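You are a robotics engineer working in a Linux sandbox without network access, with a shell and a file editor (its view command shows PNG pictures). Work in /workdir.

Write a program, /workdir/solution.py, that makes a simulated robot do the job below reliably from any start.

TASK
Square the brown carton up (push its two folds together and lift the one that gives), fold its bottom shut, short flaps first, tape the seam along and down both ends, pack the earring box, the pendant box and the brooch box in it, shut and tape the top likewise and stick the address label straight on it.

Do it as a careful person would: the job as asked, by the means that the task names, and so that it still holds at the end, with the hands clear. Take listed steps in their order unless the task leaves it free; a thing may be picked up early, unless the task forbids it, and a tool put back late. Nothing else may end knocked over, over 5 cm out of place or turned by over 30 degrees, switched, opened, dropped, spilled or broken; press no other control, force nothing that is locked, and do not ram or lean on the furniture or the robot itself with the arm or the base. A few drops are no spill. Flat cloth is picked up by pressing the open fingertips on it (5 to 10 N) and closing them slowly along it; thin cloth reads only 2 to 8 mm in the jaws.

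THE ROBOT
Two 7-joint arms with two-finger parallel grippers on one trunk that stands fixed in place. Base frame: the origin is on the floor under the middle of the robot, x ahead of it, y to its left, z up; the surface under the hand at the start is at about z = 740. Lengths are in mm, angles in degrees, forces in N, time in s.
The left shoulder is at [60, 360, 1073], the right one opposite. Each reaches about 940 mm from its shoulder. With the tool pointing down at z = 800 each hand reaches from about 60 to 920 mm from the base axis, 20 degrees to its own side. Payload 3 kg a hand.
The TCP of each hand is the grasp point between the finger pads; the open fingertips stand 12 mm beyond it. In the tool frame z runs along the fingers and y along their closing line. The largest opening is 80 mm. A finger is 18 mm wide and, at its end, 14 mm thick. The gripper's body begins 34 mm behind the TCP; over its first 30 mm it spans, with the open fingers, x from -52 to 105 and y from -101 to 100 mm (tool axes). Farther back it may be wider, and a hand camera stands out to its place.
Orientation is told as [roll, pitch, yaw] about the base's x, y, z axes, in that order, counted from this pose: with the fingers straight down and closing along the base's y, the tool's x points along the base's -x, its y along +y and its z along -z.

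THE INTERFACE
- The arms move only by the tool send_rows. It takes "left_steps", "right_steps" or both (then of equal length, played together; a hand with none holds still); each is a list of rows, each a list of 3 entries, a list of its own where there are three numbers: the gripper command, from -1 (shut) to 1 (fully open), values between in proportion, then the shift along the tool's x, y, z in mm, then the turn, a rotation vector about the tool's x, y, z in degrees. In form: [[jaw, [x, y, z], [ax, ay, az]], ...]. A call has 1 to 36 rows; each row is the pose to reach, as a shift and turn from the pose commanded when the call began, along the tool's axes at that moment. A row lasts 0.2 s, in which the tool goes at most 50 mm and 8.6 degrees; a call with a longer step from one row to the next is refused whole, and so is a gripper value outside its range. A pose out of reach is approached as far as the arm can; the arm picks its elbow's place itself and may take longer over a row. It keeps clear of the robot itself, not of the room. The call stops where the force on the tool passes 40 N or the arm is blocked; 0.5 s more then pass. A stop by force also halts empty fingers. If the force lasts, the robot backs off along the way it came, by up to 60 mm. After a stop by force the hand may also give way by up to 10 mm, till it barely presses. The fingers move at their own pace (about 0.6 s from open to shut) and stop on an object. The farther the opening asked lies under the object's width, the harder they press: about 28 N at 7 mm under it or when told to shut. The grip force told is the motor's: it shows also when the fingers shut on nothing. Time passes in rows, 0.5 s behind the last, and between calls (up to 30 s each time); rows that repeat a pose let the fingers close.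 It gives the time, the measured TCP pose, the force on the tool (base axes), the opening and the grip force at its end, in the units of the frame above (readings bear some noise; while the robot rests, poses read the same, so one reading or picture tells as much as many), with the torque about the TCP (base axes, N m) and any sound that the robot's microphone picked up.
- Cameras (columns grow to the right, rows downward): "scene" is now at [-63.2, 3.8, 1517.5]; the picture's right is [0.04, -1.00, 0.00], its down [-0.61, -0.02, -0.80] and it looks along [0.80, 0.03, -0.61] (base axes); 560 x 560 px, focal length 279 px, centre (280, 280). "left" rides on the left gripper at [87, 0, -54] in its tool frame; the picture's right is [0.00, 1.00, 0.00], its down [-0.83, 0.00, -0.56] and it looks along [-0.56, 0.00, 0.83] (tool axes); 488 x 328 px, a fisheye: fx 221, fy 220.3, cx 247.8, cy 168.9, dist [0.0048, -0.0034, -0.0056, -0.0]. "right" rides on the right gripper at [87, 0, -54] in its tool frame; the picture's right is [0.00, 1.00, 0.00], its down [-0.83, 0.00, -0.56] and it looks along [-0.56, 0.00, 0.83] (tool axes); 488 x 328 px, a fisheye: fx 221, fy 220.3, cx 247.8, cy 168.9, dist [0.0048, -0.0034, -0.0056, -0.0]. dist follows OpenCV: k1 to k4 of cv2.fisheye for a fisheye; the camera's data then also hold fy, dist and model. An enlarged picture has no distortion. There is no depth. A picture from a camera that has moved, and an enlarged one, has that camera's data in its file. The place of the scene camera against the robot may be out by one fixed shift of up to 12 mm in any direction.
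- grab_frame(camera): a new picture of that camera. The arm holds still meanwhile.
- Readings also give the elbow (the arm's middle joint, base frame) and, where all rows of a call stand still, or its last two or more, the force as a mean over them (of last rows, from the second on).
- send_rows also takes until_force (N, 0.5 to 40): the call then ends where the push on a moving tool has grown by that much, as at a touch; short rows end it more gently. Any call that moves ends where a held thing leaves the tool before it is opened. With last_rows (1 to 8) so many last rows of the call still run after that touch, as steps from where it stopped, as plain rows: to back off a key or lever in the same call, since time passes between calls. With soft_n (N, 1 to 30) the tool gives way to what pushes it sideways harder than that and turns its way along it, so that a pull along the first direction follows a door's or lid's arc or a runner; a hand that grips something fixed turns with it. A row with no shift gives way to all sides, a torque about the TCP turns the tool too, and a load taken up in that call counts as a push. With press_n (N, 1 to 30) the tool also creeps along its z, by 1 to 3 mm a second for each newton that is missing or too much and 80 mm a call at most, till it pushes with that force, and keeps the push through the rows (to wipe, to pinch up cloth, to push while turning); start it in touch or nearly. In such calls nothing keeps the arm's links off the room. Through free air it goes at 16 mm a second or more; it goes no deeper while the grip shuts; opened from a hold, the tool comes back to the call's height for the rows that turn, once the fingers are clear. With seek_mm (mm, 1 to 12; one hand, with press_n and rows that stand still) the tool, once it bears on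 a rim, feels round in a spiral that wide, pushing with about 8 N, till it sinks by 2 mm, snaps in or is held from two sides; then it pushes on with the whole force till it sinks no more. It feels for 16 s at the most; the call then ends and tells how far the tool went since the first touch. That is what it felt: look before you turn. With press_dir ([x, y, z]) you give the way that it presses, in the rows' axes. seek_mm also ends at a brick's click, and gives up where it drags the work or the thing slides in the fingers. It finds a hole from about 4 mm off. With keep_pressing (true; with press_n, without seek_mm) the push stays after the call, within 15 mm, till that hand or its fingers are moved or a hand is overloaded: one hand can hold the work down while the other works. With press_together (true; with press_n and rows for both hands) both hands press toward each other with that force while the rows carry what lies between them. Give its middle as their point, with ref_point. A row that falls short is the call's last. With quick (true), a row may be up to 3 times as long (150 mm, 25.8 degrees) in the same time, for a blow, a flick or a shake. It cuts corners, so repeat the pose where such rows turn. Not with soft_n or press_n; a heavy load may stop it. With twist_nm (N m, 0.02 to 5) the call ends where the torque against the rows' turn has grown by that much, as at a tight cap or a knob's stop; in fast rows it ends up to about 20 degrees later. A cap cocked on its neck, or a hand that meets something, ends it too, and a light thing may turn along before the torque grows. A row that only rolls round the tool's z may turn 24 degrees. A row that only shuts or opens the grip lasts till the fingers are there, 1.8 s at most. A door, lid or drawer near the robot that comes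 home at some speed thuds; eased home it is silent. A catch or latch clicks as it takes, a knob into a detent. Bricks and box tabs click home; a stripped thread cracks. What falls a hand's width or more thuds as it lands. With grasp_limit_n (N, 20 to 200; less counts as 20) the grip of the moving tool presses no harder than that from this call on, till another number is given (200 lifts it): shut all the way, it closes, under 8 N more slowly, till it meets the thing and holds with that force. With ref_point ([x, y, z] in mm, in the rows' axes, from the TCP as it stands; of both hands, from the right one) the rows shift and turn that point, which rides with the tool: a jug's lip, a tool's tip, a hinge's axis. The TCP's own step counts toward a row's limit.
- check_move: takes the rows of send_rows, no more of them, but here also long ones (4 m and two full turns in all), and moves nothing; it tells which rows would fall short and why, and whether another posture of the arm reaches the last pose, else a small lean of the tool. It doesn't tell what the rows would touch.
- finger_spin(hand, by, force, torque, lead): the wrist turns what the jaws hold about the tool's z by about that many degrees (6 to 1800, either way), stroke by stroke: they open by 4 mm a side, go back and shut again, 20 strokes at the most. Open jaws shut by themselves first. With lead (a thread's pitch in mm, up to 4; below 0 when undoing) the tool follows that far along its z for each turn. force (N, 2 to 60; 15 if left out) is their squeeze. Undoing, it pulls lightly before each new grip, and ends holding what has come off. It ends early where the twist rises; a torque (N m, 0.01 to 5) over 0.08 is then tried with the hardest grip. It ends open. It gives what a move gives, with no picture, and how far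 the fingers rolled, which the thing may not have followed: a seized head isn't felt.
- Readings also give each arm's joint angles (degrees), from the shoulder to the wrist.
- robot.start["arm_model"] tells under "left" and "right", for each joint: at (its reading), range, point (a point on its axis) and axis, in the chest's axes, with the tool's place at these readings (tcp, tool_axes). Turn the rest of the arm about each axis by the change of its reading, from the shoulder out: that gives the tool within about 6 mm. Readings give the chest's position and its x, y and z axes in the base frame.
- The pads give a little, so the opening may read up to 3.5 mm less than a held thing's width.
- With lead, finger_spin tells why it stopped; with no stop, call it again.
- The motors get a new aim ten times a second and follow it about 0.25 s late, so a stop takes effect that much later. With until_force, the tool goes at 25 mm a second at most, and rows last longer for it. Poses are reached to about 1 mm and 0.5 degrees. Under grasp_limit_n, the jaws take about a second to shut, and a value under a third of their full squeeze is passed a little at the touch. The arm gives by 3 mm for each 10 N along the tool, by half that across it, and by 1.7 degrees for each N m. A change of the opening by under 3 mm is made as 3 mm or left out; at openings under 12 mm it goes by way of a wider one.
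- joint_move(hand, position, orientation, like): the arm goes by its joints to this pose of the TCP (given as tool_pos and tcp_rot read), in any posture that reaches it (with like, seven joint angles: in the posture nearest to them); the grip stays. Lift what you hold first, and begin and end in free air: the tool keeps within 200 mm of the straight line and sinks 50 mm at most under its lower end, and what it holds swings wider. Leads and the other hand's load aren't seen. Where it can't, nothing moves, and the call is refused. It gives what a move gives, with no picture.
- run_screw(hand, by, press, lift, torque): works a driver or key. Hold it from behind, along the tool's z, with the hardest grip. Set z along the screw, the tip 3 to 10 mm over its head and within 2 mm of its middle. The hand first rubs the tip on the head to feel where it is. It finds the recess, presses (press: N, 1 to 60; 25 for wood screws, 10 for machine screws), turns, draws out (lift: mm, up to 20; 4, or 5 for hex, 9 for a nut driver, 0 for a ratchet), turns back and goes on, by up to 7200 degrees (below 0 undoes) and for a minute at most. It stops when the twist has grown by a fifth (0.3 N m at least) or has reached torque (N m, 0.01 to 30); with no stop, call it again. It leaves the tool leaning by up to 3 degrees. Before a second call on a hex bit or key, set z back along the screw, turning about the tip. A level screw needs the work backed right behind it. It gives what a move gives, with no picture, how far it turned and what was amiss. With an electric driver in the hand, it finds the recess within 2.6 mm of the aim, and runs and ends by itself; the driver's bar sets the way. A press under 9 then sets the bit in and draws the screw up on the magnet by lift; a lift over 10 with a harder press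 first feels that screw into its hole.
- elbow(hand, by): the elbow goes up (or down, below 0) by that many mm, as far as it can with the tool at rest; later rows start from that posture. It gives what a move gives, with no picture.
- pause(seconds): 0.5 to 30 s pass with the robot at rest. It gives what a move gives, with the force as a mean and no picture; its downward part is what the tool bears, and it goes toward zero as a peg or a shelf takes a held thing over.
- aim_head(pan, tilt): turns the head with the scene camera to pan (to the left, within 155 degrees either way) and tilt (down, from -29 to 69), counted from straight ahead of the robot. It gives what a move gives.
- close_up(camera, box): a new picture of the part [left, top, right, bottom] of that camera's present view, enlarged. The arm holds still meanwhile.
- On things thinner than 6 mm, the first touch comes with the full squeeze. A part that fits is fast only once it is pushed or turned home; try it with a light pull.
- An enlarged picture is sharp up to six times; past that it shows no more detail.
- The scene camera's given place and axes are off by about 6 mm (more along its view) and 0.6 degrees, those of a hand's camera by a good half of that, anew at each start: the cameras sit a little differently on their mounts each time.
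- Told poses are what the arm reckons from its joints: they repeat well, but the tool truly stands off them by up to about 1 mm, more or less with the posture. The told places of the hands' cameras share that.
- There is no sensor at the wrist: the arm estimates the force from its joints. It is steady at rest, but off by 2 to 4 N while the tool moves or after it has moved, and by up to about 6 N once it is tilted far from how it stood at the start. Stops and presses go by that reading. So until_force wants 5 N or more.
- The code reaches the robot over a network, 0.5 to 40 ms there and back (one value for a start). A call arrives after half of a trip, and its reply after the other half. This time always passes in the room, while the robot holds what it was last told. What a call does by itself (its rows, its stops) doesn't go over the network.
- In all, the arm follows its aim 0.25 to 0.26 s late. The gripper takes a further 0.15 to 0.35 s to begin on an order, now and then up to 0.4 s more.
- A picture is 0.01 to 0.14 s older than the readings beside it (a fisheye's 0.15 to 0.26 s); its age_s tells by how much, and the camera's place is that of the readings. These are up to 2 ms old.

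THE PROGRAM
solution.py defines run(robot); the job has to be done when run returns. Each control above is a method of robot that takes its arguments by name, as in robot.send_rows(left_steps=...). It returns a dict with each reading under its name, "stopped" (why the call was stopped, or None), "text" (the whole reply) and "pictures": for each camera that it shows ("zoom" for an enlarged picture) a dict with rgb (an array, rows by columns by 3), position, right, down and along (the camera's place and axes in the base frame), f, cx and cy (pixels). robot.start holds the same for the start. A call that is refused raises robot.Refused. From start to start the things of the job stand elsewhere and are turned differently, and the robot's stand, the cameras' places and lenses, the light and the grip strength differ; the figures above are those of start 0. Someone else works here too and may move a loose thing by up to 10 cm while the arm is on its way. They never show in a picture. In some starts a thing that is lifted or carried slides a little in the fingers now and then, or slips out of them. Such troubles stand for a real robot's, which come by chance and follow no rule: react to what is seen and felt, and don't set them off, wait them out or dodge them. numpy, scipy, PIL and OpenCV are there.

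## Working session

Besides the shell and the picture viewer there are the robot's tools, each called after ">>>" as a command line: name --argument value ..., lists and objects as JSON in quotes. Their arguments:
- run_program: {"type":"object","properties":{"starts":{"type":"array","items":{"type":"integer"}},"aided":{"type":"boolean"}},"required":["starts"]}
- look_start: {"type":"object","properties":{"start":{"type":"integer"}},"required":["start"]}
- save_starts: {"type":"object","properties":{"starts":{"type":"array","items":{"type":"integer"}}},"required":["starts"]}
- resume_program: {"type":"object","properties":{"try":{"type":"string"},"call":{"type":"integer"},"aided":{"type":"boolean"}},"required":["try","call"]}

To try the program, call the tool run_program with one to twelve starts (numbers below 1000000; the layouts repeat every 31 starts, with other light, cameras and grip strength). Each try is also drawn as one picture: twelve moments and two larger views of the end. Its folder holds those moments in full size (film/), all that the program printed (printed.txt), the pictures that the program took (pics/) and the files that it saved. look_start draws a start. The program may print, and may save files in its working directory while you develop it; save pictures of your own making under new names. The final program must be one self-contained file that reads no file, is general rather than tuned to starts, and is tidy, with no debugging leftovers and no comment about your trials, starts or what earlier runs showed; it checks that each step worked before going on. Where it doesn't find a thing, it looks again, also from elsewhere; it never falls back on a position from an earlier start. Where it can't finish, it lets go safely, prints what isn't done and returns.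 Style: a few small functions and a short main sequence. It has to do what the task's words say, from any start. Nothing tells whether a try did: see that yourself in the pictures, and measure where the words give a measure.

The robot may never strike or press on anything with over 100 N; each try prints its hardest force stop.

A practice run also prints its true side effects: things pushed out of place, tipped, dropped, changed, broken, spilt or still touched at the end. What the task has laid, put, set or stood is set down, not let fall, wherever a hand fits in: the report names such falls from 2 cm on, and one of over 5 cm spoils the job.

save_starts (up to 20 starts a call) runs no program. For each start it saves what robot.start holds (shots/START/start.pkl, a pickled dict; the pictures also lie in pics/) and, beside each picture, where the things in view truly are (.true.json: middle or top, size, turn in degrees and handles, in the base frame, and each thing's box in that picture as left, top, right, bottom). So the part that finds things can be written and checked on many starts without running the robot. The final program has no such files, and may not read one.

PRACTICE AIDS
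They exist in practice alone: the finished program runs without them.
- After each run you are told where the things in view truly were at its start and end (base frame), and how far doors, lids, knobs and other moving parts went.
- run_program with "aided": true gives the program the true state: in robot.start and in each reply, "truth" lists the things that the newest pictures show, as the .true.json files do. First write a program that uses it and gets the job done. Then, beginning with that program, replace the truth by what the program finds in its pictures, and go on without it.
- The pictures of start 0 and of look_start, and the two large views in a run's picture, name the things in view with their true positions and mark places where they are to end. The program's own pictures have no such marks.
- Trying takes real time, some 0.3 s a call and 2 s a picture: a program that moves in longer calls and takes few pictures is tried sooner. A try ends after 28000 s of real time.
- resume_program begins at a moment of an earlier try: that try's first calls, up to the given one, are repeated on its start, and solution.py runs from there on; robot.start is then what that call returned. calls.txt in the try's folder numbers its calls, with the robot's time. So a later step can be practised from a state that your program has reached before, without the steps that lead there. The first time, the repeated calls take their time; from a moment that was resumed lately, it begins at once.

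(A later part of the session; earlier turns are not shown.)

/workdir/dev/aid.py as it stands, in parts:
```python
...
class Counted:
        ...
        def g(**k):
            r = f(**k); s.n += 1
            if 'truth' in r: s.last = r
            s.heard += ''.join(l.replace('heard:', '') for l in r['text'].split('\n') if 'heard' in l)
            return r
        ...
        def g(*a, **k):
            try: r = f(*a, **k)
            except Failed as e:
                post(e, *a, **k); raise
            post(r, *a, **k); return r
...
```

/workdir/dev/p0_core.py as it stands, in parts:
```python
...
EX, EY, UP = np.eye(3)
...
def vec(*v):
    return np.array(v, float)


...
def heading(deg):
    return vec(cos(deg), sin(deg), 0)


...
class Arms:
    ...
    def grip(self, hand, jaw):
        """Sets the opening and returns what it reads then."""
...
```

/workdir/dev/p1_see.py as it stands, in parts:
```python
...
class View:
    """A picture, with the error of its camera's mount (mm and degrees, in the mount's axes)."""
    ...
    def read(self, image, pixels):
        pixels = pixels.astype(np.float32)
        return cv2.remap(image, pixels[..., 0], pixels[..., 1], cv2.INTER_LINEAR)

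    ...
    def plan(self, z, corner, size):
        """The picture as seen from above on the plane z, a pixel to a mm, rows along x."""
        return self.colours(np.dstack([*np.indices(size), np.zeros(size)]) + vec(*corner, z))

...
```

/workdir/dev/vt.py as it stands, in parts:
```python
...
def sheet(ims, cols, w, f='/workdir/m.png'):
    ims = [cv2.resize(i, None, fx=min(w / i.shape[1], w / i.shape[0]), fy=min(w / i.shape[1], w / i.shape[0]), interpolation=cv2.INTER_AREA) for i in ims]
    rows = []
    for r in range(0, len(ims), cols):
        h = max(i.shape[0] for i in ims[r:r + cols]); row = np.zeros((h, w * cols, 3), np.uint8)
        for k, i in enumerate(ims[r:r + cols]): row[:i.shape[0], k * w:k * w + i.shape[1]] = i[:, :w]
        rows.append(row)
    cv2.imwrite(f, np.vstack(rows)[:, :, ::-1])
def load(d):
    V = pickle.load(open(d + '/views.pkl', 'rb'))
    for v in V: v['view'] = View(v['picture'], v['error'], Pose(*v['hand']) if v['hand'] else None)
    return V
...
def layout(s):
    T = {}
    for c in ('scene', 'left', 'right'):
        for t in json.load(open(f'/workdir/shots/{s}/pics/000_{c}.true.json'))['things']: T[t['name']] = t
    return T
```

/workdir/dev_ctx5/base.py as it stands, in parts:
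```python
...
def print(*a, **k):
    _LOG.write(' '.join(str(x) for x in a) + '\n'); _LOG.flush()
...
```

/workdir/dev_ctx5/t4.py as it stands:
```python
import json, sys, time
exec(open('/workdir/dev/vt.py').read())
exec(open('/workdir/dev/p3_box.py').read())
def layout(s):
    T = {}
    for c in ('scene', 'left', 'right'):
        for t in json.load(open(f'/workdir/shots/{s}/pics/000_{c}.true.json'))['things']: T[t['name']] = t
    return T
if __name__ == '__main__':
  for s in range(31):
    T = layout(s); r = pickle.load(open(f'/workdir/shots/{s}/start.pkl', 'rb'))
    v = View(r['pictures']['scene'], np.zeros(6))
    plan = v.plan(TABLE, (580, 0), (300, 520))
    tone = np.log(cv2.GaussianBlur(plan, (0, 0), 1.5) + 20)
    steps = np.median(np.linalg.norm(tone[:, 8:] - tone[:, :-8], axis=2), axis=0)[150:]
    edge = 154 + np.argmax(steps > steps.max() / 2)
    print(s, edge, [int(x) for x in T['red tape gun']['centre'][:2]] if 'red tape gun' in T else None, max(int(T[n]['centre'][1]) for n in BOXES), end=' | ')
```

```bash
cd /workdir && grep -nE "raise_fold|break_creases|drag_flat|lying" runs/059_start40/log.txt | cut -c1-200 | head -32; echo; grep -nE "raise_fold|break_creases|drag_flat|lying" runs/058_start6/log.txt | cut -c1-200 | head -32
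```

```text
3:   see #2 s lying [ 744 -159 -114    1] 0.19,0.83 err [ 4.9  0.6 -0.3]
18:   see #30 s lying [ 739 -160 -114    2] 0.88 err [ 0.2  0.5 -0.4]
31:   see #41 s lying [ 739 -159 -114    2] 0.87 err [ 0.1  0.5 -0.4]
42:   see #53 s lying [ 739 -159 -114    2] 0.88 err [ 0.2  0.6 -0.4]
58:   see #68 s lying [ 739 -159 -114    2] 0.88 err [ 0.1  0.5 -0.4]
81:   see #93 s lying [ 739 -159 -114    2] 0.88 err [ 0.2  0.5 -0.4]
97:   see #108 s lying [ 739 -159 -114    2] 0.88 err [ 0.2  0.5 -0.4]
102:#110 drag_flat:5 lF[2 1 -1]w80 rF[1 1 -2]w59 Lw=2 bro:739,-160,742/-114/0 ear:784,72,755/-134/0 pen:595,261,754/-90/0 bro:614,170,756/90/0 add:747,199,815/-79/0  
103:#111 drag_flat:6 lF[2 1 -1]w80 rF[-1 0 9]w59 Lw=2 bro:740,-160,742/-114/0 ear:784,72,755/-134/0 pen:595,261,754/-90/0 bro:614,170,756/90/0 add:747,199,815/-79/0  
104:#112 drag_flat:7 lF[2 1 -1]w80 rF[0 6 12]w59 Lw=2 bro:634,-177,742/-95/0 ear:784,72,755/-134/0 pen:595,261,754/-90/0 bro:614,170,756/90/0 add:747,199,815/-79/0 red:801,-549,769/-4/0  
105:#113 drag_flat:8 lF[2 1 -1]w80 rF[1 -1 0]w59 Lw=2 bro:633,-177,742/-95/0 ear:784,72,755/-134/0 pen:595,261,754/-90/0 bro:614,170,756/90/0 add:747,199,815/-79/0 red:801,-549,769/-4/0  
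107:   see #115 s lying [ 633 -177  -95    2] 0.90 err [-0.2 -0.1  0.1]
113:#117 raise_fold:12 lF[2 1 -1]w80 rF[1 1 1]w80 Lw=2 bro:633,-177,742/-95/0 ear:784,72,755/-134/0 pen:595,261,754/-90/0 bro:614,170,756/90/0 add:747,199,815/-79/0 red:801,-549,769/-4/0  
114:#118 raise_fold:13 lF[0 1 3]w80 rF[1 1 1]w80 Lw=2 bro:633,-177,742/-95/0 ear:784,72,755/-134/0 pen:595,261,754/-90/0 bro:614,170,756/90/0 add:747,199,815/-79/0 red:801,-549,769/-4/0  
115:#119 raise_fold:14 lF[1 25 9]w80 rF[-2 -23  2]w80 Lw=2 bro:635,-176,742/-95/0 ear:784,72,755/-134/0 pen:595,261,754/-90/0 bro:614,170,756/90/0 add:747,199,815/-79/0 red:801,-549,769/-4/0  
116:#121 raise_fold:15 lF[0 4 15]w80 rF[1 -4 1]w80 Lw=78 bro:634,-175,748/-95/3 ear:784,72,755/-134/0 pen:595,261,754/-90/0 bro:614,170,756/90/0 add:747,199,815/-79/0 red:801,-549,769/-4/0  
117:#122 raise_fold:16 lF[0 2 15]w80 rF[1 2 1]w80 Lw=26 bro:634,-176,746/-95/2 ear:784,72,755/-134/0 pen:595,261,754/-90/0 bro:614,170,756/90/0 add:747,199,815/-79/0 red:801,-549,769/-4/0  
118:#123 raise_fold:17 lF[1 2 2]w80 rF[0 0 1]w80 Lw=25 bro:634,-176,742/-95/0 ear:784,72,755/-134/0 pen:595,261,754/-90/0 bro:614,170,756/90/0 add:747,199,815/-79/0 red:801,-549,769/-4/0  
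120:   see #125 s lying [ 634 -175  -95   26] 0.79 err [-0.2  0.7  0.1]
122:#126 break_creases:16 lF[0 0 -2]w80 rF[1 3 1]w36 Lw=25 bro:634,-176,742/-95/0 ear:784,72,755/-134/0 pen:595,261,754/-90/0 bro:614,170,756/90/0 add:747,199,815/-79/0 red:801,-549,769/-4/0  
123:#127 break_creases:17 lF[0 3 2]w80 rF[2 1 1]w36 Lw=25 bro:634,-175,742/-95/0 ear:784,72,755/-134/0 pen:595,261,754/-90/0 bro:614,170,756/90/0 add:747,199,815/-79/0 red:801,-549,769/-4/0  
124:#128 break_creases:18 lF[1 10 0]w80 rF[0 -7 5]w40 Lw=69 bro:637,-165,746/-95/2 ear:784,72,755/-134/0 pen:595,261,754/-90/0 bro:614,170,756/90/0 add:747,199,815/-79/0  
125:#129 break_creases:19 lF[1 7 2]w80 rF[0 -3 6]w37 Lw=82 bro:636,-170,742/-95/0 ear:784,72,755/-134/0 pen:595,261,754/-90/0 bro:614,170,756/90/0 add:747,199,815/-79/0  
126:#130 break_creases:23 lF[1 7 2]w80 rF[-1 -4 15]w37 Lw=82 bro:636,-170,742/-95/0 ear:784,72,755/-134/0 pen:595,261,754/-90/0 bro:614,170,756/90/0 add:747,199,815/-79/0  
127:#131 break_creases:23 lF[2 6 1]w80 rF[-3 -5 22]w37 Lw=81 bro:636,-170,742/-95/0 ear:784,72,755/-134/0 pen:595,261,754/-90/0 bro:614,170,756/90/0 add:747,199,815/-79/0  
128:#132 break_creases:23 lF[2 6 1]w80 rF[-3 -5 23]w37 Lw=81 bro:636,-170,742/-95/0 ear:784,72,755/-134/0 pen:595,261,754/-90/0 bro:614,170,756/90/0 add:747,199,815/-79/0  
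129:#133 break_creases:24 lF[1 0 0]w80 rF[-2 -4 23]w37 Lw=81 bro:636,-170,742/-95/0 ear:784,72,755/-134/0 pen:595,261,754/-90/0 bro:614,170,756/90/0 add:747,199,815/-79/0  
130:#134 break_creases:25 lF[0 1 1]w80 rF[-2 -3 23]w38 Lw=81 bro:636,-169,742/-95/0 ear:784,72,755/-134/0 pen:595,261,754/-90/0 bro:614,170,756/90/0 add:747,199,815/-79/0  
131:#135 break_creases:27 lF[0 1 2]w80 rF[-3 -1 24]w40 Lw=90 bro:636,-169,742/-95/0 ear:784,72,755/-134/0 pen:595,261,754/-90/0 bro:614,170,756/90/0 add:747,199,815/-79/0  
132:#136 break_creases:27 lF[0 1 1]w80 rF[1 4 23]w38 Lw=100 bro:636,-169,742/-95/0 ear:784,72,755/-134/0 pen:595,261,754/-90/0 bro:614,170,756/90/0 add:747,199,815/-79/0  
133:#138 break_creases:27 lF[0 2 1]w80 rF[0 8 22]w37 Lw=112 bro:636,-168,742/-95/0 ear:784,72,755/-134/0 pen:595,261,754/-90/0 bro:614,170,756/90/0 add:747,199,815/-79/0  
134:#139 break_creases:27 lF[-1 1 0]w80 rF[2 2 3]w35 Lw=128 bro:634,-183,742/-95/0 ear:784,72,755/-134/0 pen:595,261,754/-90/0 bro:614,170,756/90/0 add:747,199,815/-79/0  

2:   see #2 s lying [ 737 -166  -94    7] 0.31 err [ 6.6 87.8  4.6]
3:   see #2 s lying [ 745 -272  -99    4] 0.69 err [ 15.2 -18.1  -0.3]
10:   see #30 s lying [ 731 -254  -99    2] 0.89 err [ 0.5  0.3 -0.2]
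17:   see #46 s lying [ 730 -254  -99    2] 0.89 err [ 0.4  0.4 -0.2]
23:   see #52 s lying [ 730 -254  -99    2] 0.89 err [ 0.5  0.4 -0.2]
29:   see #68 s lying [ 730 -254  -99    2] 0.89 err [ 0.4  0.4 -0.2]
33:   see #75 s lying [ 624 -181  -90    2] 0.91 err [ 0.7  0.2 -0.4]
38:#79 raise_fold pushed lF[-2 24  6] rF[  2 -23  -2] Lw=2 625,-181,742/-91/0   
39:#81 raise_fold raised lF[1 4 7] rF[ 2 -3 -2] Lw=78 624,-180,747/-91/3   
40:#83 raise_fold let go lF[ 1  0 -2] rF[ 1  2 -2] Lw=24 624,-182,742/-90/0   
41:   see #85 s lying [ 625 -182  -90   25] 0.80 err [ 0.7  0.1 -0.4]
43:#89 break_creases press 4.0 lF[ 0  4 -1] rF[ 2 -6  4] Lw=82 625,-178,742/-90/0   
44:#90 break_creases press 8.0 lF[ 0  4 -1] rF[ 1 -7 13] Lw=82 625,-178,742/-90/0   
45:#91 break_creases press 11.8 lF[ 1  4 -2] rF[-2 -8 22] Lw=82 625,-178,742/-90/0   
46:#92 break_creases anchored 12.3 lF[ 1  4 -1] rF[-2 -8 22] Lw=82 625,-177,742/-90/0   
47:#94 break_creases left off lF[0 0 1] rF[ 0 -7 21] Lw=82 625,-177,742/-90/0   
48:#95 break_creases 95 lF[0 0 0] rF[-4 -4 23] Lw=91 625,-177,742/-90/0   
49:#96 break_creases 105 lF[0 0 0] rF[ 0  2 18] Lw=101 625,-177,742/-90/0   
50:#97 break_creases 115 lF[-1  0  0] rF[ 1  5 16] Lw=112 625,-177,742/-90/0   
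51:#99 break_creases 125 lF[0 0 0] rF[2 1 3] Lw=126 624,-186,742/-91/0   
52:#100 break_creases 135 lF[0 0 0] rF[ 0 -1  2] Lw=135 624,-183,742/-90/0   
53:#100 break_creases over lF[0 0 0] rF[ 0 -1  2] Lw=135 624,-183,742/-90/0   
54:#101 break_creases back lF[ 0 -2  0] rF[1 0 0] Lw=77 624,-179,742/-90/0   
55:#102 break_creases rest lF[-1 -2  0] rF[ 0  2 -1] Lw=77 624,-179,742/-90/0   
56:   see #105 s lying [ 624 -179  -90   77] 0.77 err [ 0.2  0.2 -0.4]
```

```bash
cd /workdir && ls dev_ctx5; sed -n '/^def raise_fold/,/^def both/p' dev_ctx5/p2_do.py; ls runs/059_start49 runs/059_start49/film; grep -E "^(9[3-7]) " runs/059_start49/calls.txt | cut -c1-300
```

```text
aid.py
base.py
e1.py
e10.py
e11.py
e12.py
e13.py
e14.py
e15.py
e16.py
e17.py
e18.py
e19.py
e2.py
e20.py
e3.py
e4.py
e5.py
e6.py
e7.py
e8.py
e9.py
flaps.py
gun.py
k1.py
k2.py
kin.py
log.txt
m1.py
m2.py
m3.py
m4.py
p0_core.py
p1_see.py
p2_do.py
p3_box.py
p4_job.py
stub.py
t1.py
t2.py
t3.py
t4.py
t5.py
t6.py
t7.py
tools.py
v1.py
vis0.py
vt.py
def raise_fold(arms, flat):
    """Pushes the two folds together and lifts the right one, which gives."""
    O, X, Y = flat

    def hands(angle, push):
        lean = np.clip(angle - 20, 0, 42)
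        R = axes(leaning(X, lean), X)
        left = O + X * (push - HALF_LENGTH) + UP * (1.5 + lean * .155) - R @ vec(9, 0, 12)
        right = (O + X * (HALF_LENGTH + 9 - push + 2 * HALF_WIDTH * cos(angle) + CARD * sin(angle))
                 + UP * (14 + 2 * HALF_WIDTH * max(0, sin(angle) - .035)))
        return Pose(left, R, 80), Pose(right, axes(-UP, X), 80)
    left, right = hands(0, -8)
    arms.travel({LEFT: shifted(left, UP * 30), RIGHT: shifted(right, UP * 30)}, 900)
    arms.move({LEFT: left, RIGHT: right}, 10)
    arms.move(both([hands(0, 13)] * 3), 4)
    note(arms, 'pushed')
    arms.move(both(hands(a, np.interp(a, [8, 20, 40, 80], [13, 7, 3, 2])) for a in range(4, 77, 4)), 6)
    note(arms, 'raised')
    arms.move({RIGHT: [hands(a, -1)[1] for a in range(68, 19, -8)]}, 10)
    arms.move({RIGHT: shifted(arms.aim[RIGHT], X * 15 + UP * 10), LEFT: shifted(arms.aim[LEFT], UP * 15 - X * 8)}, 10)
    note(arms, 'let go')


def break_creases(arms, flat, rest):
    """Bends the walls past square, so that they spring back less."""
    O, X, Y = flat

    def stop(angle, push=2):
        lean = np.clip(angle - 22, 20, 58)
        R = axes(leaning(X, lean), X)
        height = 2 + max(18 * sin(lean), 61 * sin(lean) - 55 * cos(lean) + 3)
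        return Pose(O + X * (push - HALF_LENGTH - CARD / sin(angle)) + UP * height - R @ vec(9, 0, 12), R, 80)

    def straddle(angle, press):
        wall = X * cos(angle) + UP * sin(angle)
        fold = O + X * HALF_LENGTH + UP * CARD + wall * (2 * HALF_WIDTH - press)
        fingers, half = leaning(-X, min(50, 90 - angle / 2)), max(angle, 80) / 2
        return Pose(fold + fingers * ((18 * cos(half) - CARD) / sin(half) - 12), axes(fingers, -Y), 36)
    grip = straddle(rest, 0)
    arms.travel({RIGHT: shifted(grip, X * 20 + UP * 50), LEFT: shifted(stop(rest), UP * 20 - X * 8)}, 0)
    arms.move({RIGHT: [shifted(grip, X * 15), grip], LEFT: stop(rest, 0)}, 10)
    arms.move(both((stop(a), straddle(a, np.interp(a, [60, 80], [0, 3]))) for a in range(30, 81, 10)), 8, 4)
    arms.move({LEFT: stop(86), RIGHT: straddle(86, 4)}, 4)
    press = 4
    for _ in range(3):      # the table's friction takes over from the left hand
        note(arms, 'press %.1f' % press)
        press += np.clip((24 - arms.force(RIGHT)[2]) / 3, -3, 4)
        arms.move({RIGHT: straddle(86, press)}, 3)
    note(arms, 'anchored %.1f' % press)
    arms.shift(LEFT, (UP - X) * 30, 10)
    arms.shift(LEFT, UP * 130 - X * 150, 35)
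    note(arms, 'left off')
    for a in (95, 105, 115, 125, 135):
        arms.move({RIGHT: straddle(a, np.interp(a, [95, 135], [press, 2]))}, 8, 4)
        note(arms, a)
    note(arms, 'over')
    arms.move({RIGHT: [straddle(a, -2) for a in range(125, 74, -10)]}, 10, 4)
    note(arms, 'back')
    arms.shift(RIGHT, (X + UP * .7) * 45, 10)
    note(arms, 'rest')


def both(pairs):
runs/059_start49:
calls.txt
film
film.png
log.txt
pics
printed.txt
solution.py
views.pkl

runs/059_start49/film:
00_0s.png
01_20s.png
02_41s.png
03_62s.png
04_85s.png
05_107s.png
06_140s.png
07_177s.png
08_213s.png
09_255s.png
10_299s.png
11_345s.png
93 207.5 s close_up
94 213.1 s send_rows
95 215.2 s send_rows
96 220.1 s send_rows
97 220.1 s close_up
```

```bash
cd /workdir && for r in 057_start21 058_start1 058_start18 058_start9; do echo $r; grep -E "raise_fold|break_creases (press 4|anch|135|rest)" runs/$r/log.txt | cut -c1-120 | head -8; done; sed -n 95p runs/059_start49/log.txt
```

```text
057_start21
#64 raise_fold pushed lF[-3 26  5] rF[  1 -26   2] Lw=2 [([624, -179, 742], -91, 0)]   
#66 raise_fold raised lF[0 5 7] rF[ 1 -5  4] Lw=78 [([624, -179, 747], -91, 3)]   
#68 raise_fold let go lF[ 1  0 -2] rF[ 0 -1  1] Lw=25 [([623, -181, 742], -91, 0)]   
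#75 break_creases press 4.0 lF[0 9 1] rF[ 1 -5  9] Lw=83 [([625, -177, 742], -91, 0)]   
#78 break_creases anchored 10.9 lF[0 8 0] rF[-2 -6 23] Lw=83 [([625, -177, 742], -91, 0)]   
#86 break_creases 135 lF[ 0  1 -1] rF[ 1 -2  5] Lw=135 [([624, -183, 742], -91, 0)]   
#88 break_creases rest lF[ 1  1 -1] rF[0 0 0] Lw=75 [([624, -180, 742], -91, 0)]   
058_start1
058_start18
058_start9
#96 break_creases:18 lF[0 8 -1]w80 rF[-1 -5 1]w37 Lw=62 bro:638,-167,748/-95/3 ear:766,161,755/-180/0 pen:597,161,754/90/0 bro:686,162,756/-1/0 add:856,11,815/-83/0  STOP stopped in row 22 (left hand): the force on the tool passed its limit at 40 N (the readings are from after the stop); the commanded pose is now the measured one
```

```bash
cd /workdir && cat dev/vt.py | head -40; python3 - <<'E'
exec(open('/workdir/dev/vt.py').read())
V=load('runs/059_start49')
print([(v['n'],v['camera'][0]) for v in V])
ims=[v['picture']['rgb'] for v in V if v['n'] in (97,122)]
ims=[cv2.resize(i[130:430,130:430],(600,600),interpolation=cv2.INTER_CUBIC) for i in ims]
sheet(ims,2,600)
E
```

```text
import sys, pickle, glob, time, os, json
for f in ('p0_core', 'p1_see', 'p2_do', 'p3_box'): exec(open('/workdir/dev/%s.py' % f).read())
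np.set_printoptions(precision=1, suppress=True, linewidth=200)
os.chdir('/workdir')
def overlay(view, blocks, S=2, crop=True):
    im = cv2.resize(view.picture['rgb'], None, fx=S, fy=S, interpolation=cv2.INTER_CUBIC).copy()
    m = view.match(blocks, 2); s = m.samples
    pp = view.project(on_blocks(blocks, s)[0])
    for p, a in zip(pp, m.met):
        cv2.circle(im, tuple(int(round(((v + .5) * S - .5) * 8)) for v in p), 10, (0, 255, 0) if a else (255, 0, 0), -1, cv2.LINE_AA, 3)
    if crop and len(pp):
        lo = np.maximum((pp.min(0) * S - 25).astype(int), 0); hi = (pp.max(0) * S + 25).astype(int); im = im[lo[1]:hi[1], lo[0]:hi[0]]
    return im
def sheet(ims, cols, w, f='/workdir/m.png'):
    ims = [cv2.resize(i, None, fx=min(w / i.shape[1], w / i.shape[0]), fy=min(w / i.shape[1], w / i.shape[0]), interpolation=cv2.INTER_AREA) for i in ims]
    rows = []
    for r in range(0, len(ims), cols):
        h = max(i.shape[0] for i in ims[r:r + cols]); row = np.zeros((h, w * cols, 3), np.uint8)
        for k, i in enumerate(ims[r:r + cols]): row[:i.shape[0], k * w:k * w + i.shape[1]] = i[:, :w]
        rows.append(row)
    cv2.imwrite(f, np.vstack(rows)[:, :, ::-1])
def load(d):
    V = pickle.load(open(d + '/views.pkl', 'rb'))
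    for v in V: v['view'] = View(v['picture'], v['error'], Pose(*v['hand']) if v['hand'] else None)
    return V
def true_box(v, n):
    t = v['truth'].get(n)
    return t and vec(*t['centre'][:2], t['yaw'] + 90 * (n == 'pendant box'))
def fake(view, edge=None):
    e = Eyes.__new__(Eyes); e.edge = edge; e.head = lambda *a: view; e.looks = lambda *a: [view]; e.hand = lambda *a: view
    return e
SH = []
_refine = refine
def refine(*a, **k):
    r = _refine(*a, **k); SH.append(round(r[1], 2)); return r
def shares():
    s = list(map(float, SH)); SH.clear(); return s
def layout(s):
    T = {}
    for c in ('scene', 'left', 'right'):
[(2, 's'), (5, 'r'), (8, 'r'), (11, 'r'), (15, 'l'), (18, 'l'), (20, 's'), (21, 's'), (22, 's'), (25, 'r'), (28, 'r'), (30, 's'), (31, 's'), (35, 'l'), (45, 's'), (46, 's'), (50, 'l'), (60, 's'), (61, 's'), (65, 'l'), (76, 's'), (77, 's'), (83, 's'), (84, 's'), (93, 's'), (97, 's'), (106, 's'), (110, 's'), (118, 's'), (122, 's'), (131, 's'), (135, 's'), (142, 's'), (145, 's'), (151, 's')]
```

View /workdir/m.png

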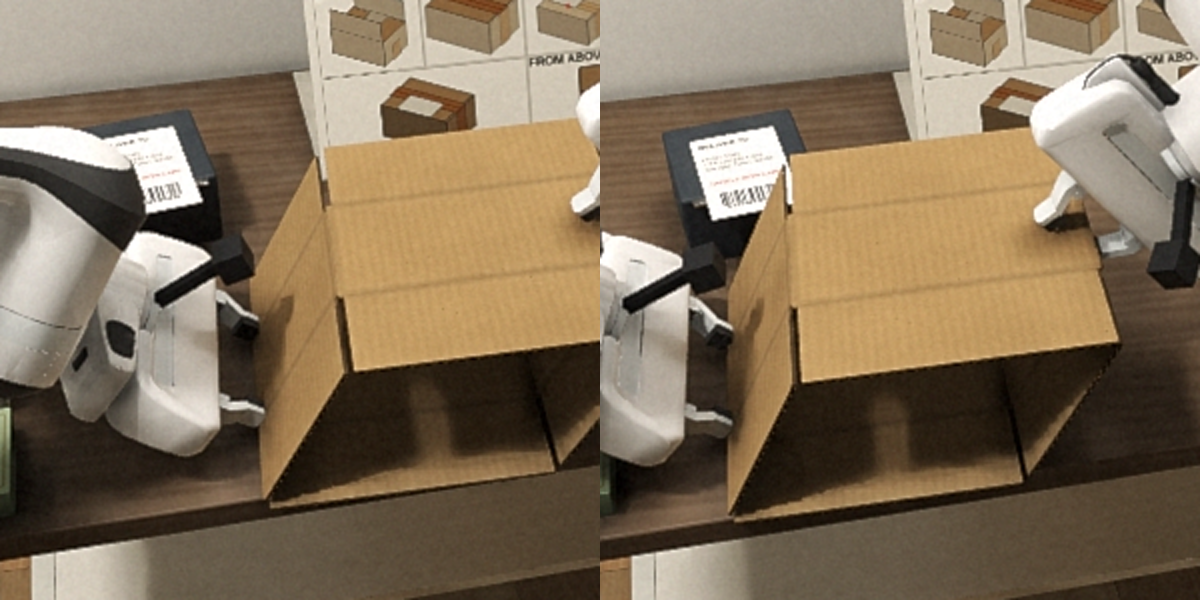

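```bash
cd /workdir && python3 - <<'E'
exec(open('/workdir/dev/vt.py').read())
for s in range(31):
    T=layout(s); g=T.get('red tape gun')
    if g:
        c=vec(*g['centre']); a=heading(g['yaw']); grip=c - a*38 - np.cross(UP,a)*15.5
        print(s, g['centre'], g['yaw'], grip[:2].round(), 'wrist %.0f'%np.linalg.norm(grip+UP*210-vec(60,-360,1073)), [ (n[:12],np.round(t['centre']).tolist()) for n,t in T.items() if 'roll' in n])
    else: print(s,None)
ims=[np.array(__import__('PIL.Image').Image.open(glob.glob(f'shots/{s}/pics/*scene.png')[0]))[:,:,:3] for s in (0,1,6,10,15,23,19,25,12)]
sheet(ims,3,400)
E
```

```text
0 [725.0, -541.0, 769.0] 8.0 [ 690. -562.] wrist 668 []
1 [766.0, -484.0, 769.0] 10.0 [ 731. -506.] wrist 693 []
2 None
3 None
4 None
5 None
6 [749.0, -621.0, 769.0] 10.0 [ 714. -643.] wrist 719 []
7 None
8 None
9 None
10 None
11 [755.0, -617.0, 769.0] -1.0 [ 717. -632.] wrist 717 []
12 None
13 [749.0, -521.0, 769.0] 10.0 [ 714. -543.] wrist 686 []
14 None
15 None
16 None
17 [777.0, -512.0, 769.0] 8.0 [ 742. -533.] wrist 709 []
18 None
19 [760.0, -494.0, 769.0] 13.0 [ 726. -518.] wrist 691 []
20 None
21 None
22 None
23 None
24 None
25 [767.0, -522.0, 769.0] 7.0 [ 731. -542.] wrist 702 []
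26 None
27 None
28 None
29 None
30 None
```

View /workdir/m.png

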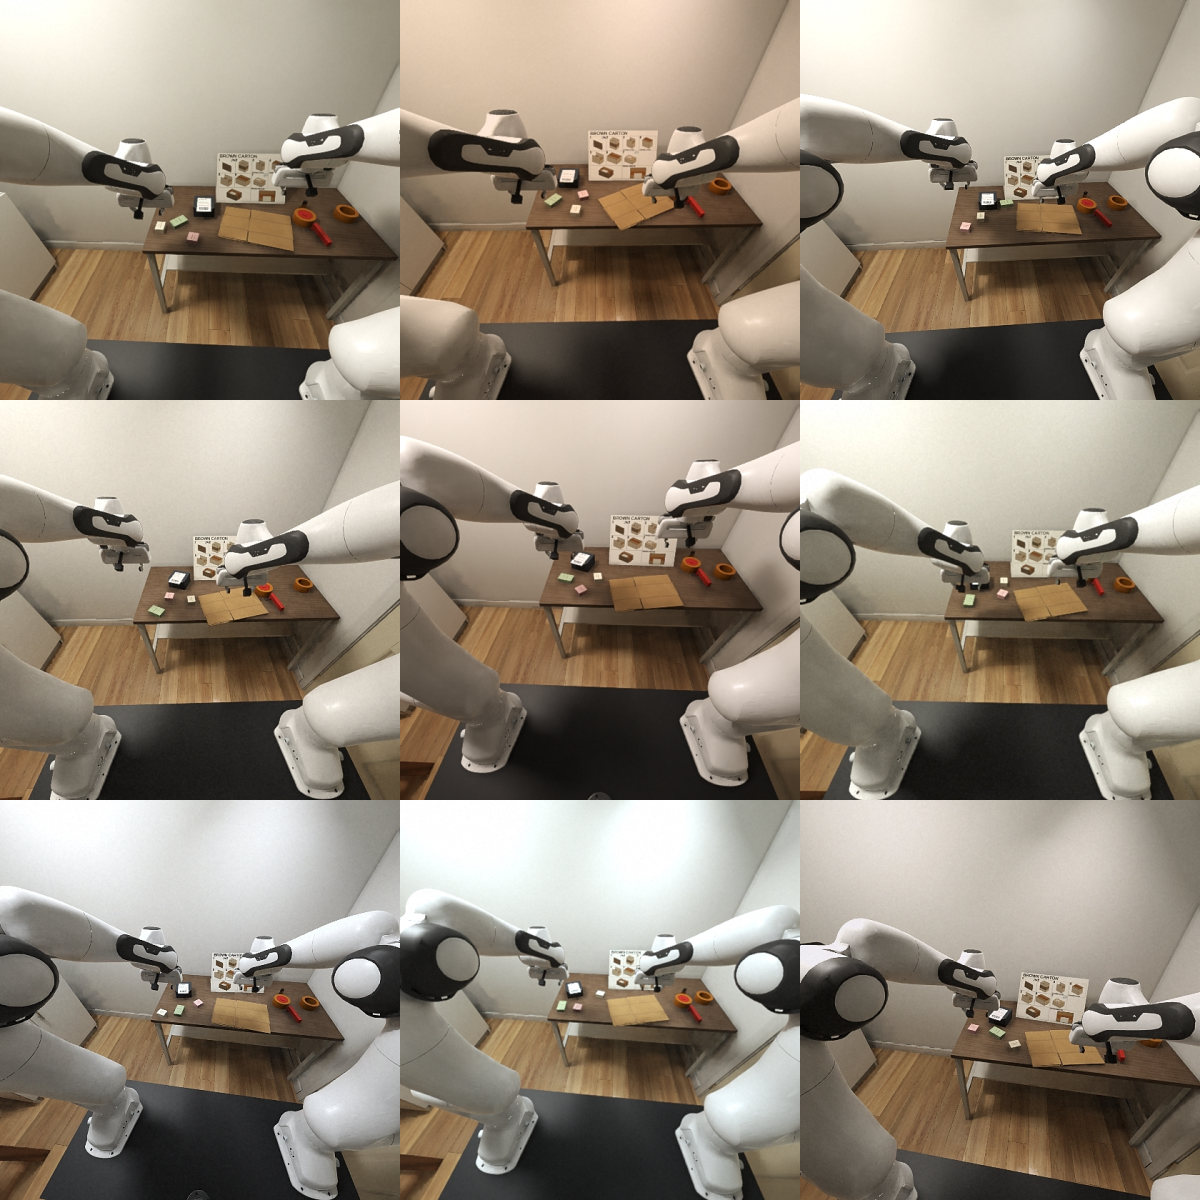

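```bash
cd /workdir && grep -E "gun|red:" runs/059_start54/log.txt | cut -c1-260 | head; for r in runs/05[5-9]*; do echo $r $(grep -oE "red:[-0-9,/]*" $r/log.txt 2>/dev/null| head -1); done; python3 - <<'E'
exec(open('/workdir/dev/vt.py').read())
for s in range(31):
    S=pickle.load(open(f'shots/{s}/start.pkl','rb')); out=[]
    for c in ('scene','right'):
        v=View(S['pictures'][c],np.zeros(6))
        r,g,b=v.plan(790,vec(480,-800),(540,470)).transpose(2,0,1)
        red=((r>2.3*g)&(r>2*b)&(r>50)).astype(np.uint8)
        n,lab,st,ce=cv2.connectedComponentsWithStats(cv2.morphologyEx(red,cv2.MORPH_OPEN,np.ones((7,7))))
        out.append([(int(ce[k][1]+480),int(ce[k][0]-800),int(st[k][4])) for k in range(1,n) if st[k][4]>400])
    print(s,out)
E
```

```text
#23 gun:3 lF[0 -1 -1]w80 rF[-1 -1 0]w52  bro:705,-203,742/-77/0 ear:758,-5,755/154/0 pen:696,188,754/-93/0 bro:877,-12,756/0/0 add:838,142,815/-83/0 red:915,-587,769/-2/0  
   see #25 r red tape gun [ 907 -587   -1]  err [-8.2  0.1  1.1]
#26 gun:6 lF[-1 1 0]w80 rF[0 -2 1]w52  bro:705,-203,742/-77/0 ear:758,-5,755/154/0 pen:696,188,754/-93/0 bro:877,-12,756/0/0 add:838,142,815/-83/0 red:915,-587,769/-2/0  STOP right hand out of reach, approached as far as the arm can: row 5 (row 5: the arm is s
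TROUBLE a move was stopped: right hand out of reach, approached as far as the arm can: row 5 (row 5: the arm is stretched; short by 5.0 mm and 0.0 degrees) lF[-1 1 0]w80 rF[0 -2 1]w52  bro:705,-203,742/-77/0 ear:758,-5,755/154/0 pen:696,188,754/-93/0 bro:877,-
#28 grip:5 lF[-1 1 0]w80 rF[0 -2 1]w52  bro:705,-203,742/-77/0 ear:758,-5,755/154/0 pen:696,188,754/-93/0 bro:877,-12,756/0/0 add:838,142,815/-83/0 red:915,-587,769/-2/0  
#29 let_go:6 lF[0 0 0]w80 rF[-1 0 0]w52  bro:705,-203,742/-77/0 ear:758,-5,755/154/0 pen:696,188,754/-93/0 bro:877,-12,756/0/0 add:838,142,815/-83/0 red:915,-587,769/-2/0  
#30 grip:5 lF[0 0 0]w80 rF[-1 -1 -1]w64  bro:705,-203,742/-77/0 ear:758,-5,755/154/0 pen:696,188,754/-93/0 bro:877,-12,756/0/0 add:838,142,815/-83/0 red:915,-587,769/-2/0  
#31 let_go:6 lF[0 -1 0]w80 rF[0 0 -1]w64  bro:705,-203,742/-77/0 ear:758,-5,755/154/0 pen:696,188,754/-93/0 bro:877,-12,756/0/0 add:838,142,815/-83/0 red:915,-587,769/-2/0  STOP right hand out of reach, approached as far as the arm can: row 3 (row 3: the arm i
#57 gun:3 lF[0 0 0]w80 rF[0 1 0]w52  bro:705,-203,742/-77/0 ear:758,-5,755/154/0 pen:696,188,754/-93/0 bro:877,-12,756/0/0 add:838,142,815/-83/0 red:915,-587,769/-2/0  
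   see #59 r red tape gun [ 907 -588   -1]  err [-8.3 -1.1  0.6]
runs/055_start14
runs/055_start6
runs/055_start9
runs/056_start21
runs/057_start21
runs/058_start1
runs/058_start18
runs/058_start6
runs/058_start9
runs/059_start32 red:766,-484,769/10/0
runs/059_start40 red:801,-549,769/-4/0
runs/059_start49 red:754,-677,769/0/0
runs/059_start54 red:915,-587,769/-2/0
0 [[(642, -565, 6401), (782, -542, 4690)], [(634, -551, 4600), (762, -523, 4387)]]
1 [[(637, -504, 6315), (804, -709, 426)], [(663, -499, 5889)]]
2 [[(629, -564, 6501), (763, -534, 4418)], [(632, -561, 6048), (764, -535, 4261)]]
3 [[(626, -677, 6749), (764, -653, 4830)], [(619, -653, 7138), (752, -640, 4195)]]
4 [[(660, -535, 6379), (794, -506, 4274)], [(652, -523, 6017), (785, -502, 3949)]]
5 [[(665, -688, 7053)], [(646, -681, 6842), (776, -674, 1800)]]
6 [[(666, -663, 6187), (810, -637, 4817)], [(654, -612, 6155), (782, -597, 3942)]]
7 [[(643, -629, 6498), (783, -604, 4396)], [(650, -627, 6335), (785, -607, 4184)]]
8 [[(655, -560, 5961), (798, -545, 4472)], [(670, -556, 6043), (811, -546, 4203)]]
9 [[(693, -541, 5201), (835, -541, 4381)], [(706, -552, 5834), (852, -558, 4461)]]
10 [[(662, -474, 6038), (788, -446, 3099)], [(678, -467, 6048), (799, -466, 580)]]
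11 [[(654, -635, 6177), (798, -631, 4445)], [(659, -617, 5245), (797, -613, 4568)]]
12 [[(641, -485, 2132)], [(691, -494, 3689)]]
13 [[(648, -530, 6368), (783, -501, 4712)], [(654, -538, 6595), (787, -518, 4354)]]
14 [[(704, -617, 4956)], [(715, -609, 7827), (842, -621, 401)]]
15 [[(771, -569, 6915), (911, -545, 4559)], [(781, -555, 5306), (908, -528, 3778)]]
16 [[(719, -690, 8004), (852, -698, 2220)], [(709, -694, 5388), (847, -676, 3286)]]
17 [[(680, -521, 5513), (821, -496, 4364)], [(678, -518, 5944), (811, -499, 4334)]]
18 [[(640, -691, 6749)], [(645, -671, 6854), (792, -678, 3287)]]
19 [[(648, -508, 5272), (785, -472, 4307)], [(672, -507, 6420), (801, -481, 4191)]]
20 [[(665, -615, 6086), (811, -600, 4640)], [(649, -597, 5639), (784, -585, 4139)]]
21 [[(702, -603, 6402), (855, -555, 760)], [(724, -604, 6650), (837, -576, 634)]]
22 [[(657, -691, 6432), (801, -668, 4195)], [(660, -673, 6348), (791, -654, 4194)]]
23 [[(821, -585, 6175)], [(804, -571, 6134)]]
24 [[(673, -558, 4431), (813, -529, 4677)], [(660, -535, 5667), (791, -513, 4380)]]
25 [[(673, -539, 5394), (815, -516, 3871)], [(672, -528, 6550), (807, -516, 4473)]]
26 [[(624, -550, 5037), (766, -526, 873)], [(643, -552, 5283)]]
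27 [[(657, -634, 5795), (794, -632, 3427)], [(638, -620, 6082), (775, -618, 3986)]]
28 [[(800, -555, 6669)], [(770, -539, 6314)]]
29 [[(637, -482, 4748), (780, -488, 4772)], [(642, -481, 4799), (779, -491, 4434)]]
30 [[(654, -582, 5886), (792, -556, 4416)], [(661, -586, 5601), (792, -561, 4459)]]
```

```bash
cd /workdir && python3 brief.py -v "plan" runs/059_start40 | cut -c1-200 | tail -60; python3 dev/t5.py 2>&1 | cut -c1-150
```

```text
##### runs/059_start40
#0 look_round 16:09:10
 calibrated True 0.91 
 table Table(front=534, left=310) [624. -176.8 740. ]
#30 bring_near
 plan ('pull_box', 'pendant box', ('left', 2, 10, 0), array([594.5, 168.3, 129.6]))
 plan ('pull_box', 'pendant box', ('left', 2, 10, 0), array([596.2, 239.6, 122.8]))
 plan ('carry_box', 'pendant box', ('left', 0, 0, 6.0), array([594., 260., 180.]))
 plan ('carry_box', 'brooch box', ('right', 1, 45, 0.375), array([614., 170., 270.]))
#84 park:3 lF[1 1 2]w80 rF[2 0 -3]w78 Lw=2 bro:739,-160,742/-114/0 ear:632,47,755/-144/0 pen:595,261,754/-90/0 bro:614,170,756/90/0 add:747,199,815/-79/0 STOP stopped in row 6 (left hand): the force o
TROUBLE a move was stopped: stopped in row 6 (left hand): the force on the tool passed its limit at 40 N (the readings are from after the stop); the commanded pose is now the measured one lF[1 1 2]w80
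 plan ('carry_box', 'earring box', ('left', 0, 45, 0.375), array([784., 70., 45.]))
 plan None
#115 open_up
 plan None
#125 square_up #145 stand
 plan None
#155 shut_short_flaps #163 turn_seam_ahead #171 shut_long_flaps #178 tape
#205 tape_seam:21 HEARD snap
 tape 60
#216 turn_upright
 plan ('pull_box', 'earring box', ('right', 1, 35, 0), array([713.1, 72.1, 45.7]))
 plan ('carry_box', 'earring box', ('left', 0, 25, 2.875), array([794., 50., 45.]))
 plan None
#259 open_wide #266 earring
 plan ('pull_box', 'earring box', ('right', 1, 35, 0), array([763.7, 68.4, 45. ]))
 see #276 s standing [628 -226 4 -43 -2 -47 2] 0.23,0.73 err [1.6 0.5 0.4]
 plan None
 plan None
TROUBLE the earring box cannot be got at lF[1 1 -2]w78 rF[1 1 1]w80 Bt=-46 Ft=-46 Lw=87 bro:630,-253,792/175/90 ear:765,67,755/-133/0 pen:595,261,754/-90/0 bro:614,170,756/90/0 add:748,201,815/-81/0 r
 plan None
 plan None
TROUBLE the earring box cannot be got at lF[0 0 -2]w78 rF[1 1 1]w80 Bt=-46 Ft=-46 Lw=87 bro:636,-100,792/-5/90 ear:765,67,755/-133/0 pen:595,261,754/-90/0 bro:614,170,756/90/0 add:748,201,815/-81/0 re
 plan None
 plan None
TROUBLE the earring box cannot be got at lF[-1 1 -2]w78 rF[1 0 1]w80 Bt=-46 Ft=-46 Lw=87 bro:630,-254,792/175/90 ear:765,67,755/-133/0 pen:595,261,754/-90/0 bro:614,170,756/90/0 add:748,201,815/-81/0 
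 plan None
 plan None
TROUBLE the earring box cannot be got at lF[2 1 0]w78 rF[2 0 1]w80 Bt=-46 Ft=-46 Lw=87 bro:635,-100,792/-5/90 ear:765,67,755/-133/0 pen:595,261,754/-90/0 bro:614,170,756/90/0 add:748,201,815/-81/0 red
 plan None
 plan None
TROUBLE the earring box cannot be got at lF[1 0 -1]w80 rF[1 1 0]w80 Bt=-45 Ft=-46 Lw=87 bro:629,-253,792/175/90 ear:765,67,755/-133/0 pen:595,261,754/-90/0 bro:614,170,756/90/0 add:748,201,815/-81/0 r
TROUBLE the earring box cannot be got at lF[1 0 -2]w80 rF[1 1 1]w80 Bt=-45 Ft=-46 Lw=87 bro:629,-253,792/175/90 ear:765,67,755/-133/0 pen:595,261,754/-90/0 bro:614,170,756/90/0 add:748,201,815/-81/0 r
end 16:24:59 16:24:59
Stopped because the earring box cannot be got at. Not done: pack the boxes, fold the top shut, tape the top, stick the label on

0 -180 ear:l0 | | | | 0s
1 -128 pen:l0 bro:l0 ear:l25 | | | | 0s
2 -180 bro:l45 ear:l0 | | | | 0s
3 -180 bro:l0 ear:l0 | | | | 0s
4 -122 bro:l0 | | | | 0s
5 -180 bro:PULLl10 bro:l0 ear:l0 | | | | 1s
6 -180 pen:PULLr35 bro:l25 pen:r45 | | | | 1s
7 -180 bro:l25 ear:l0 | | | | 0s
8 -180 bro:l25 ear:l0 | | | | 0s
9 -180 pen:PULLl10 pen:r25 bro:r45 ear:l0 | | | | 1s
10 -130 bro:l0 ear:l0 | | | | 0s
11 -180 ear:l25 | | | | 0s
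12 -126 pen:PULLl10 pen:l0 bro:l0 | | | | 0s
13 -165 bro:l0 | | | | 0s
14 -173 pen:PULLr42 pen:PULLr42 pen:PULLr10 ear:l0 pen:PULLr10 pen:l0 | | | | 1s
15 -137 pen:PULLl10 bro:l25 ear:l0 | | | | 0s
16 -180 pen:l0 bro:r25 ear:l0 | | | | 0s
17 -156 bro:l0 ear:l0 | | | | 0s
18 -180 pen:l0 bro:l0 ear:l0 | | | | 0s
19 -138 ear:l0 | | | | 0s
20 -167 pen:PULLl10 bro:l0 | | | | 0s
21 -180 pen:PULLl10 | | | | 0s
22 -180 pen:l25 bro:l0 ear:l25 | | | | 0s
23 -138 ear:PULLr10 bro:PULLr42 pen:l0 bro:l45 ear:l0 | | | | 2s
24 -124 pen:l45 ear:l0 | | | | 0s
25 -138 bro:l25 | | | | 0s
26 -179 pen:l0 bro:l0 ear:l0 | | | | 0s
27 -180 pen:PULLl10 bro:l0 | | | | 0s
28 -173 pen:PULLl10 pen:l25 ear:l0 | | | | 0s
29 -69 pen:PULLr42 pen:l0 bro:l0 | | | | 0s
30 -174 bro:PULLl10 ear:l0 | | | | 0s
```

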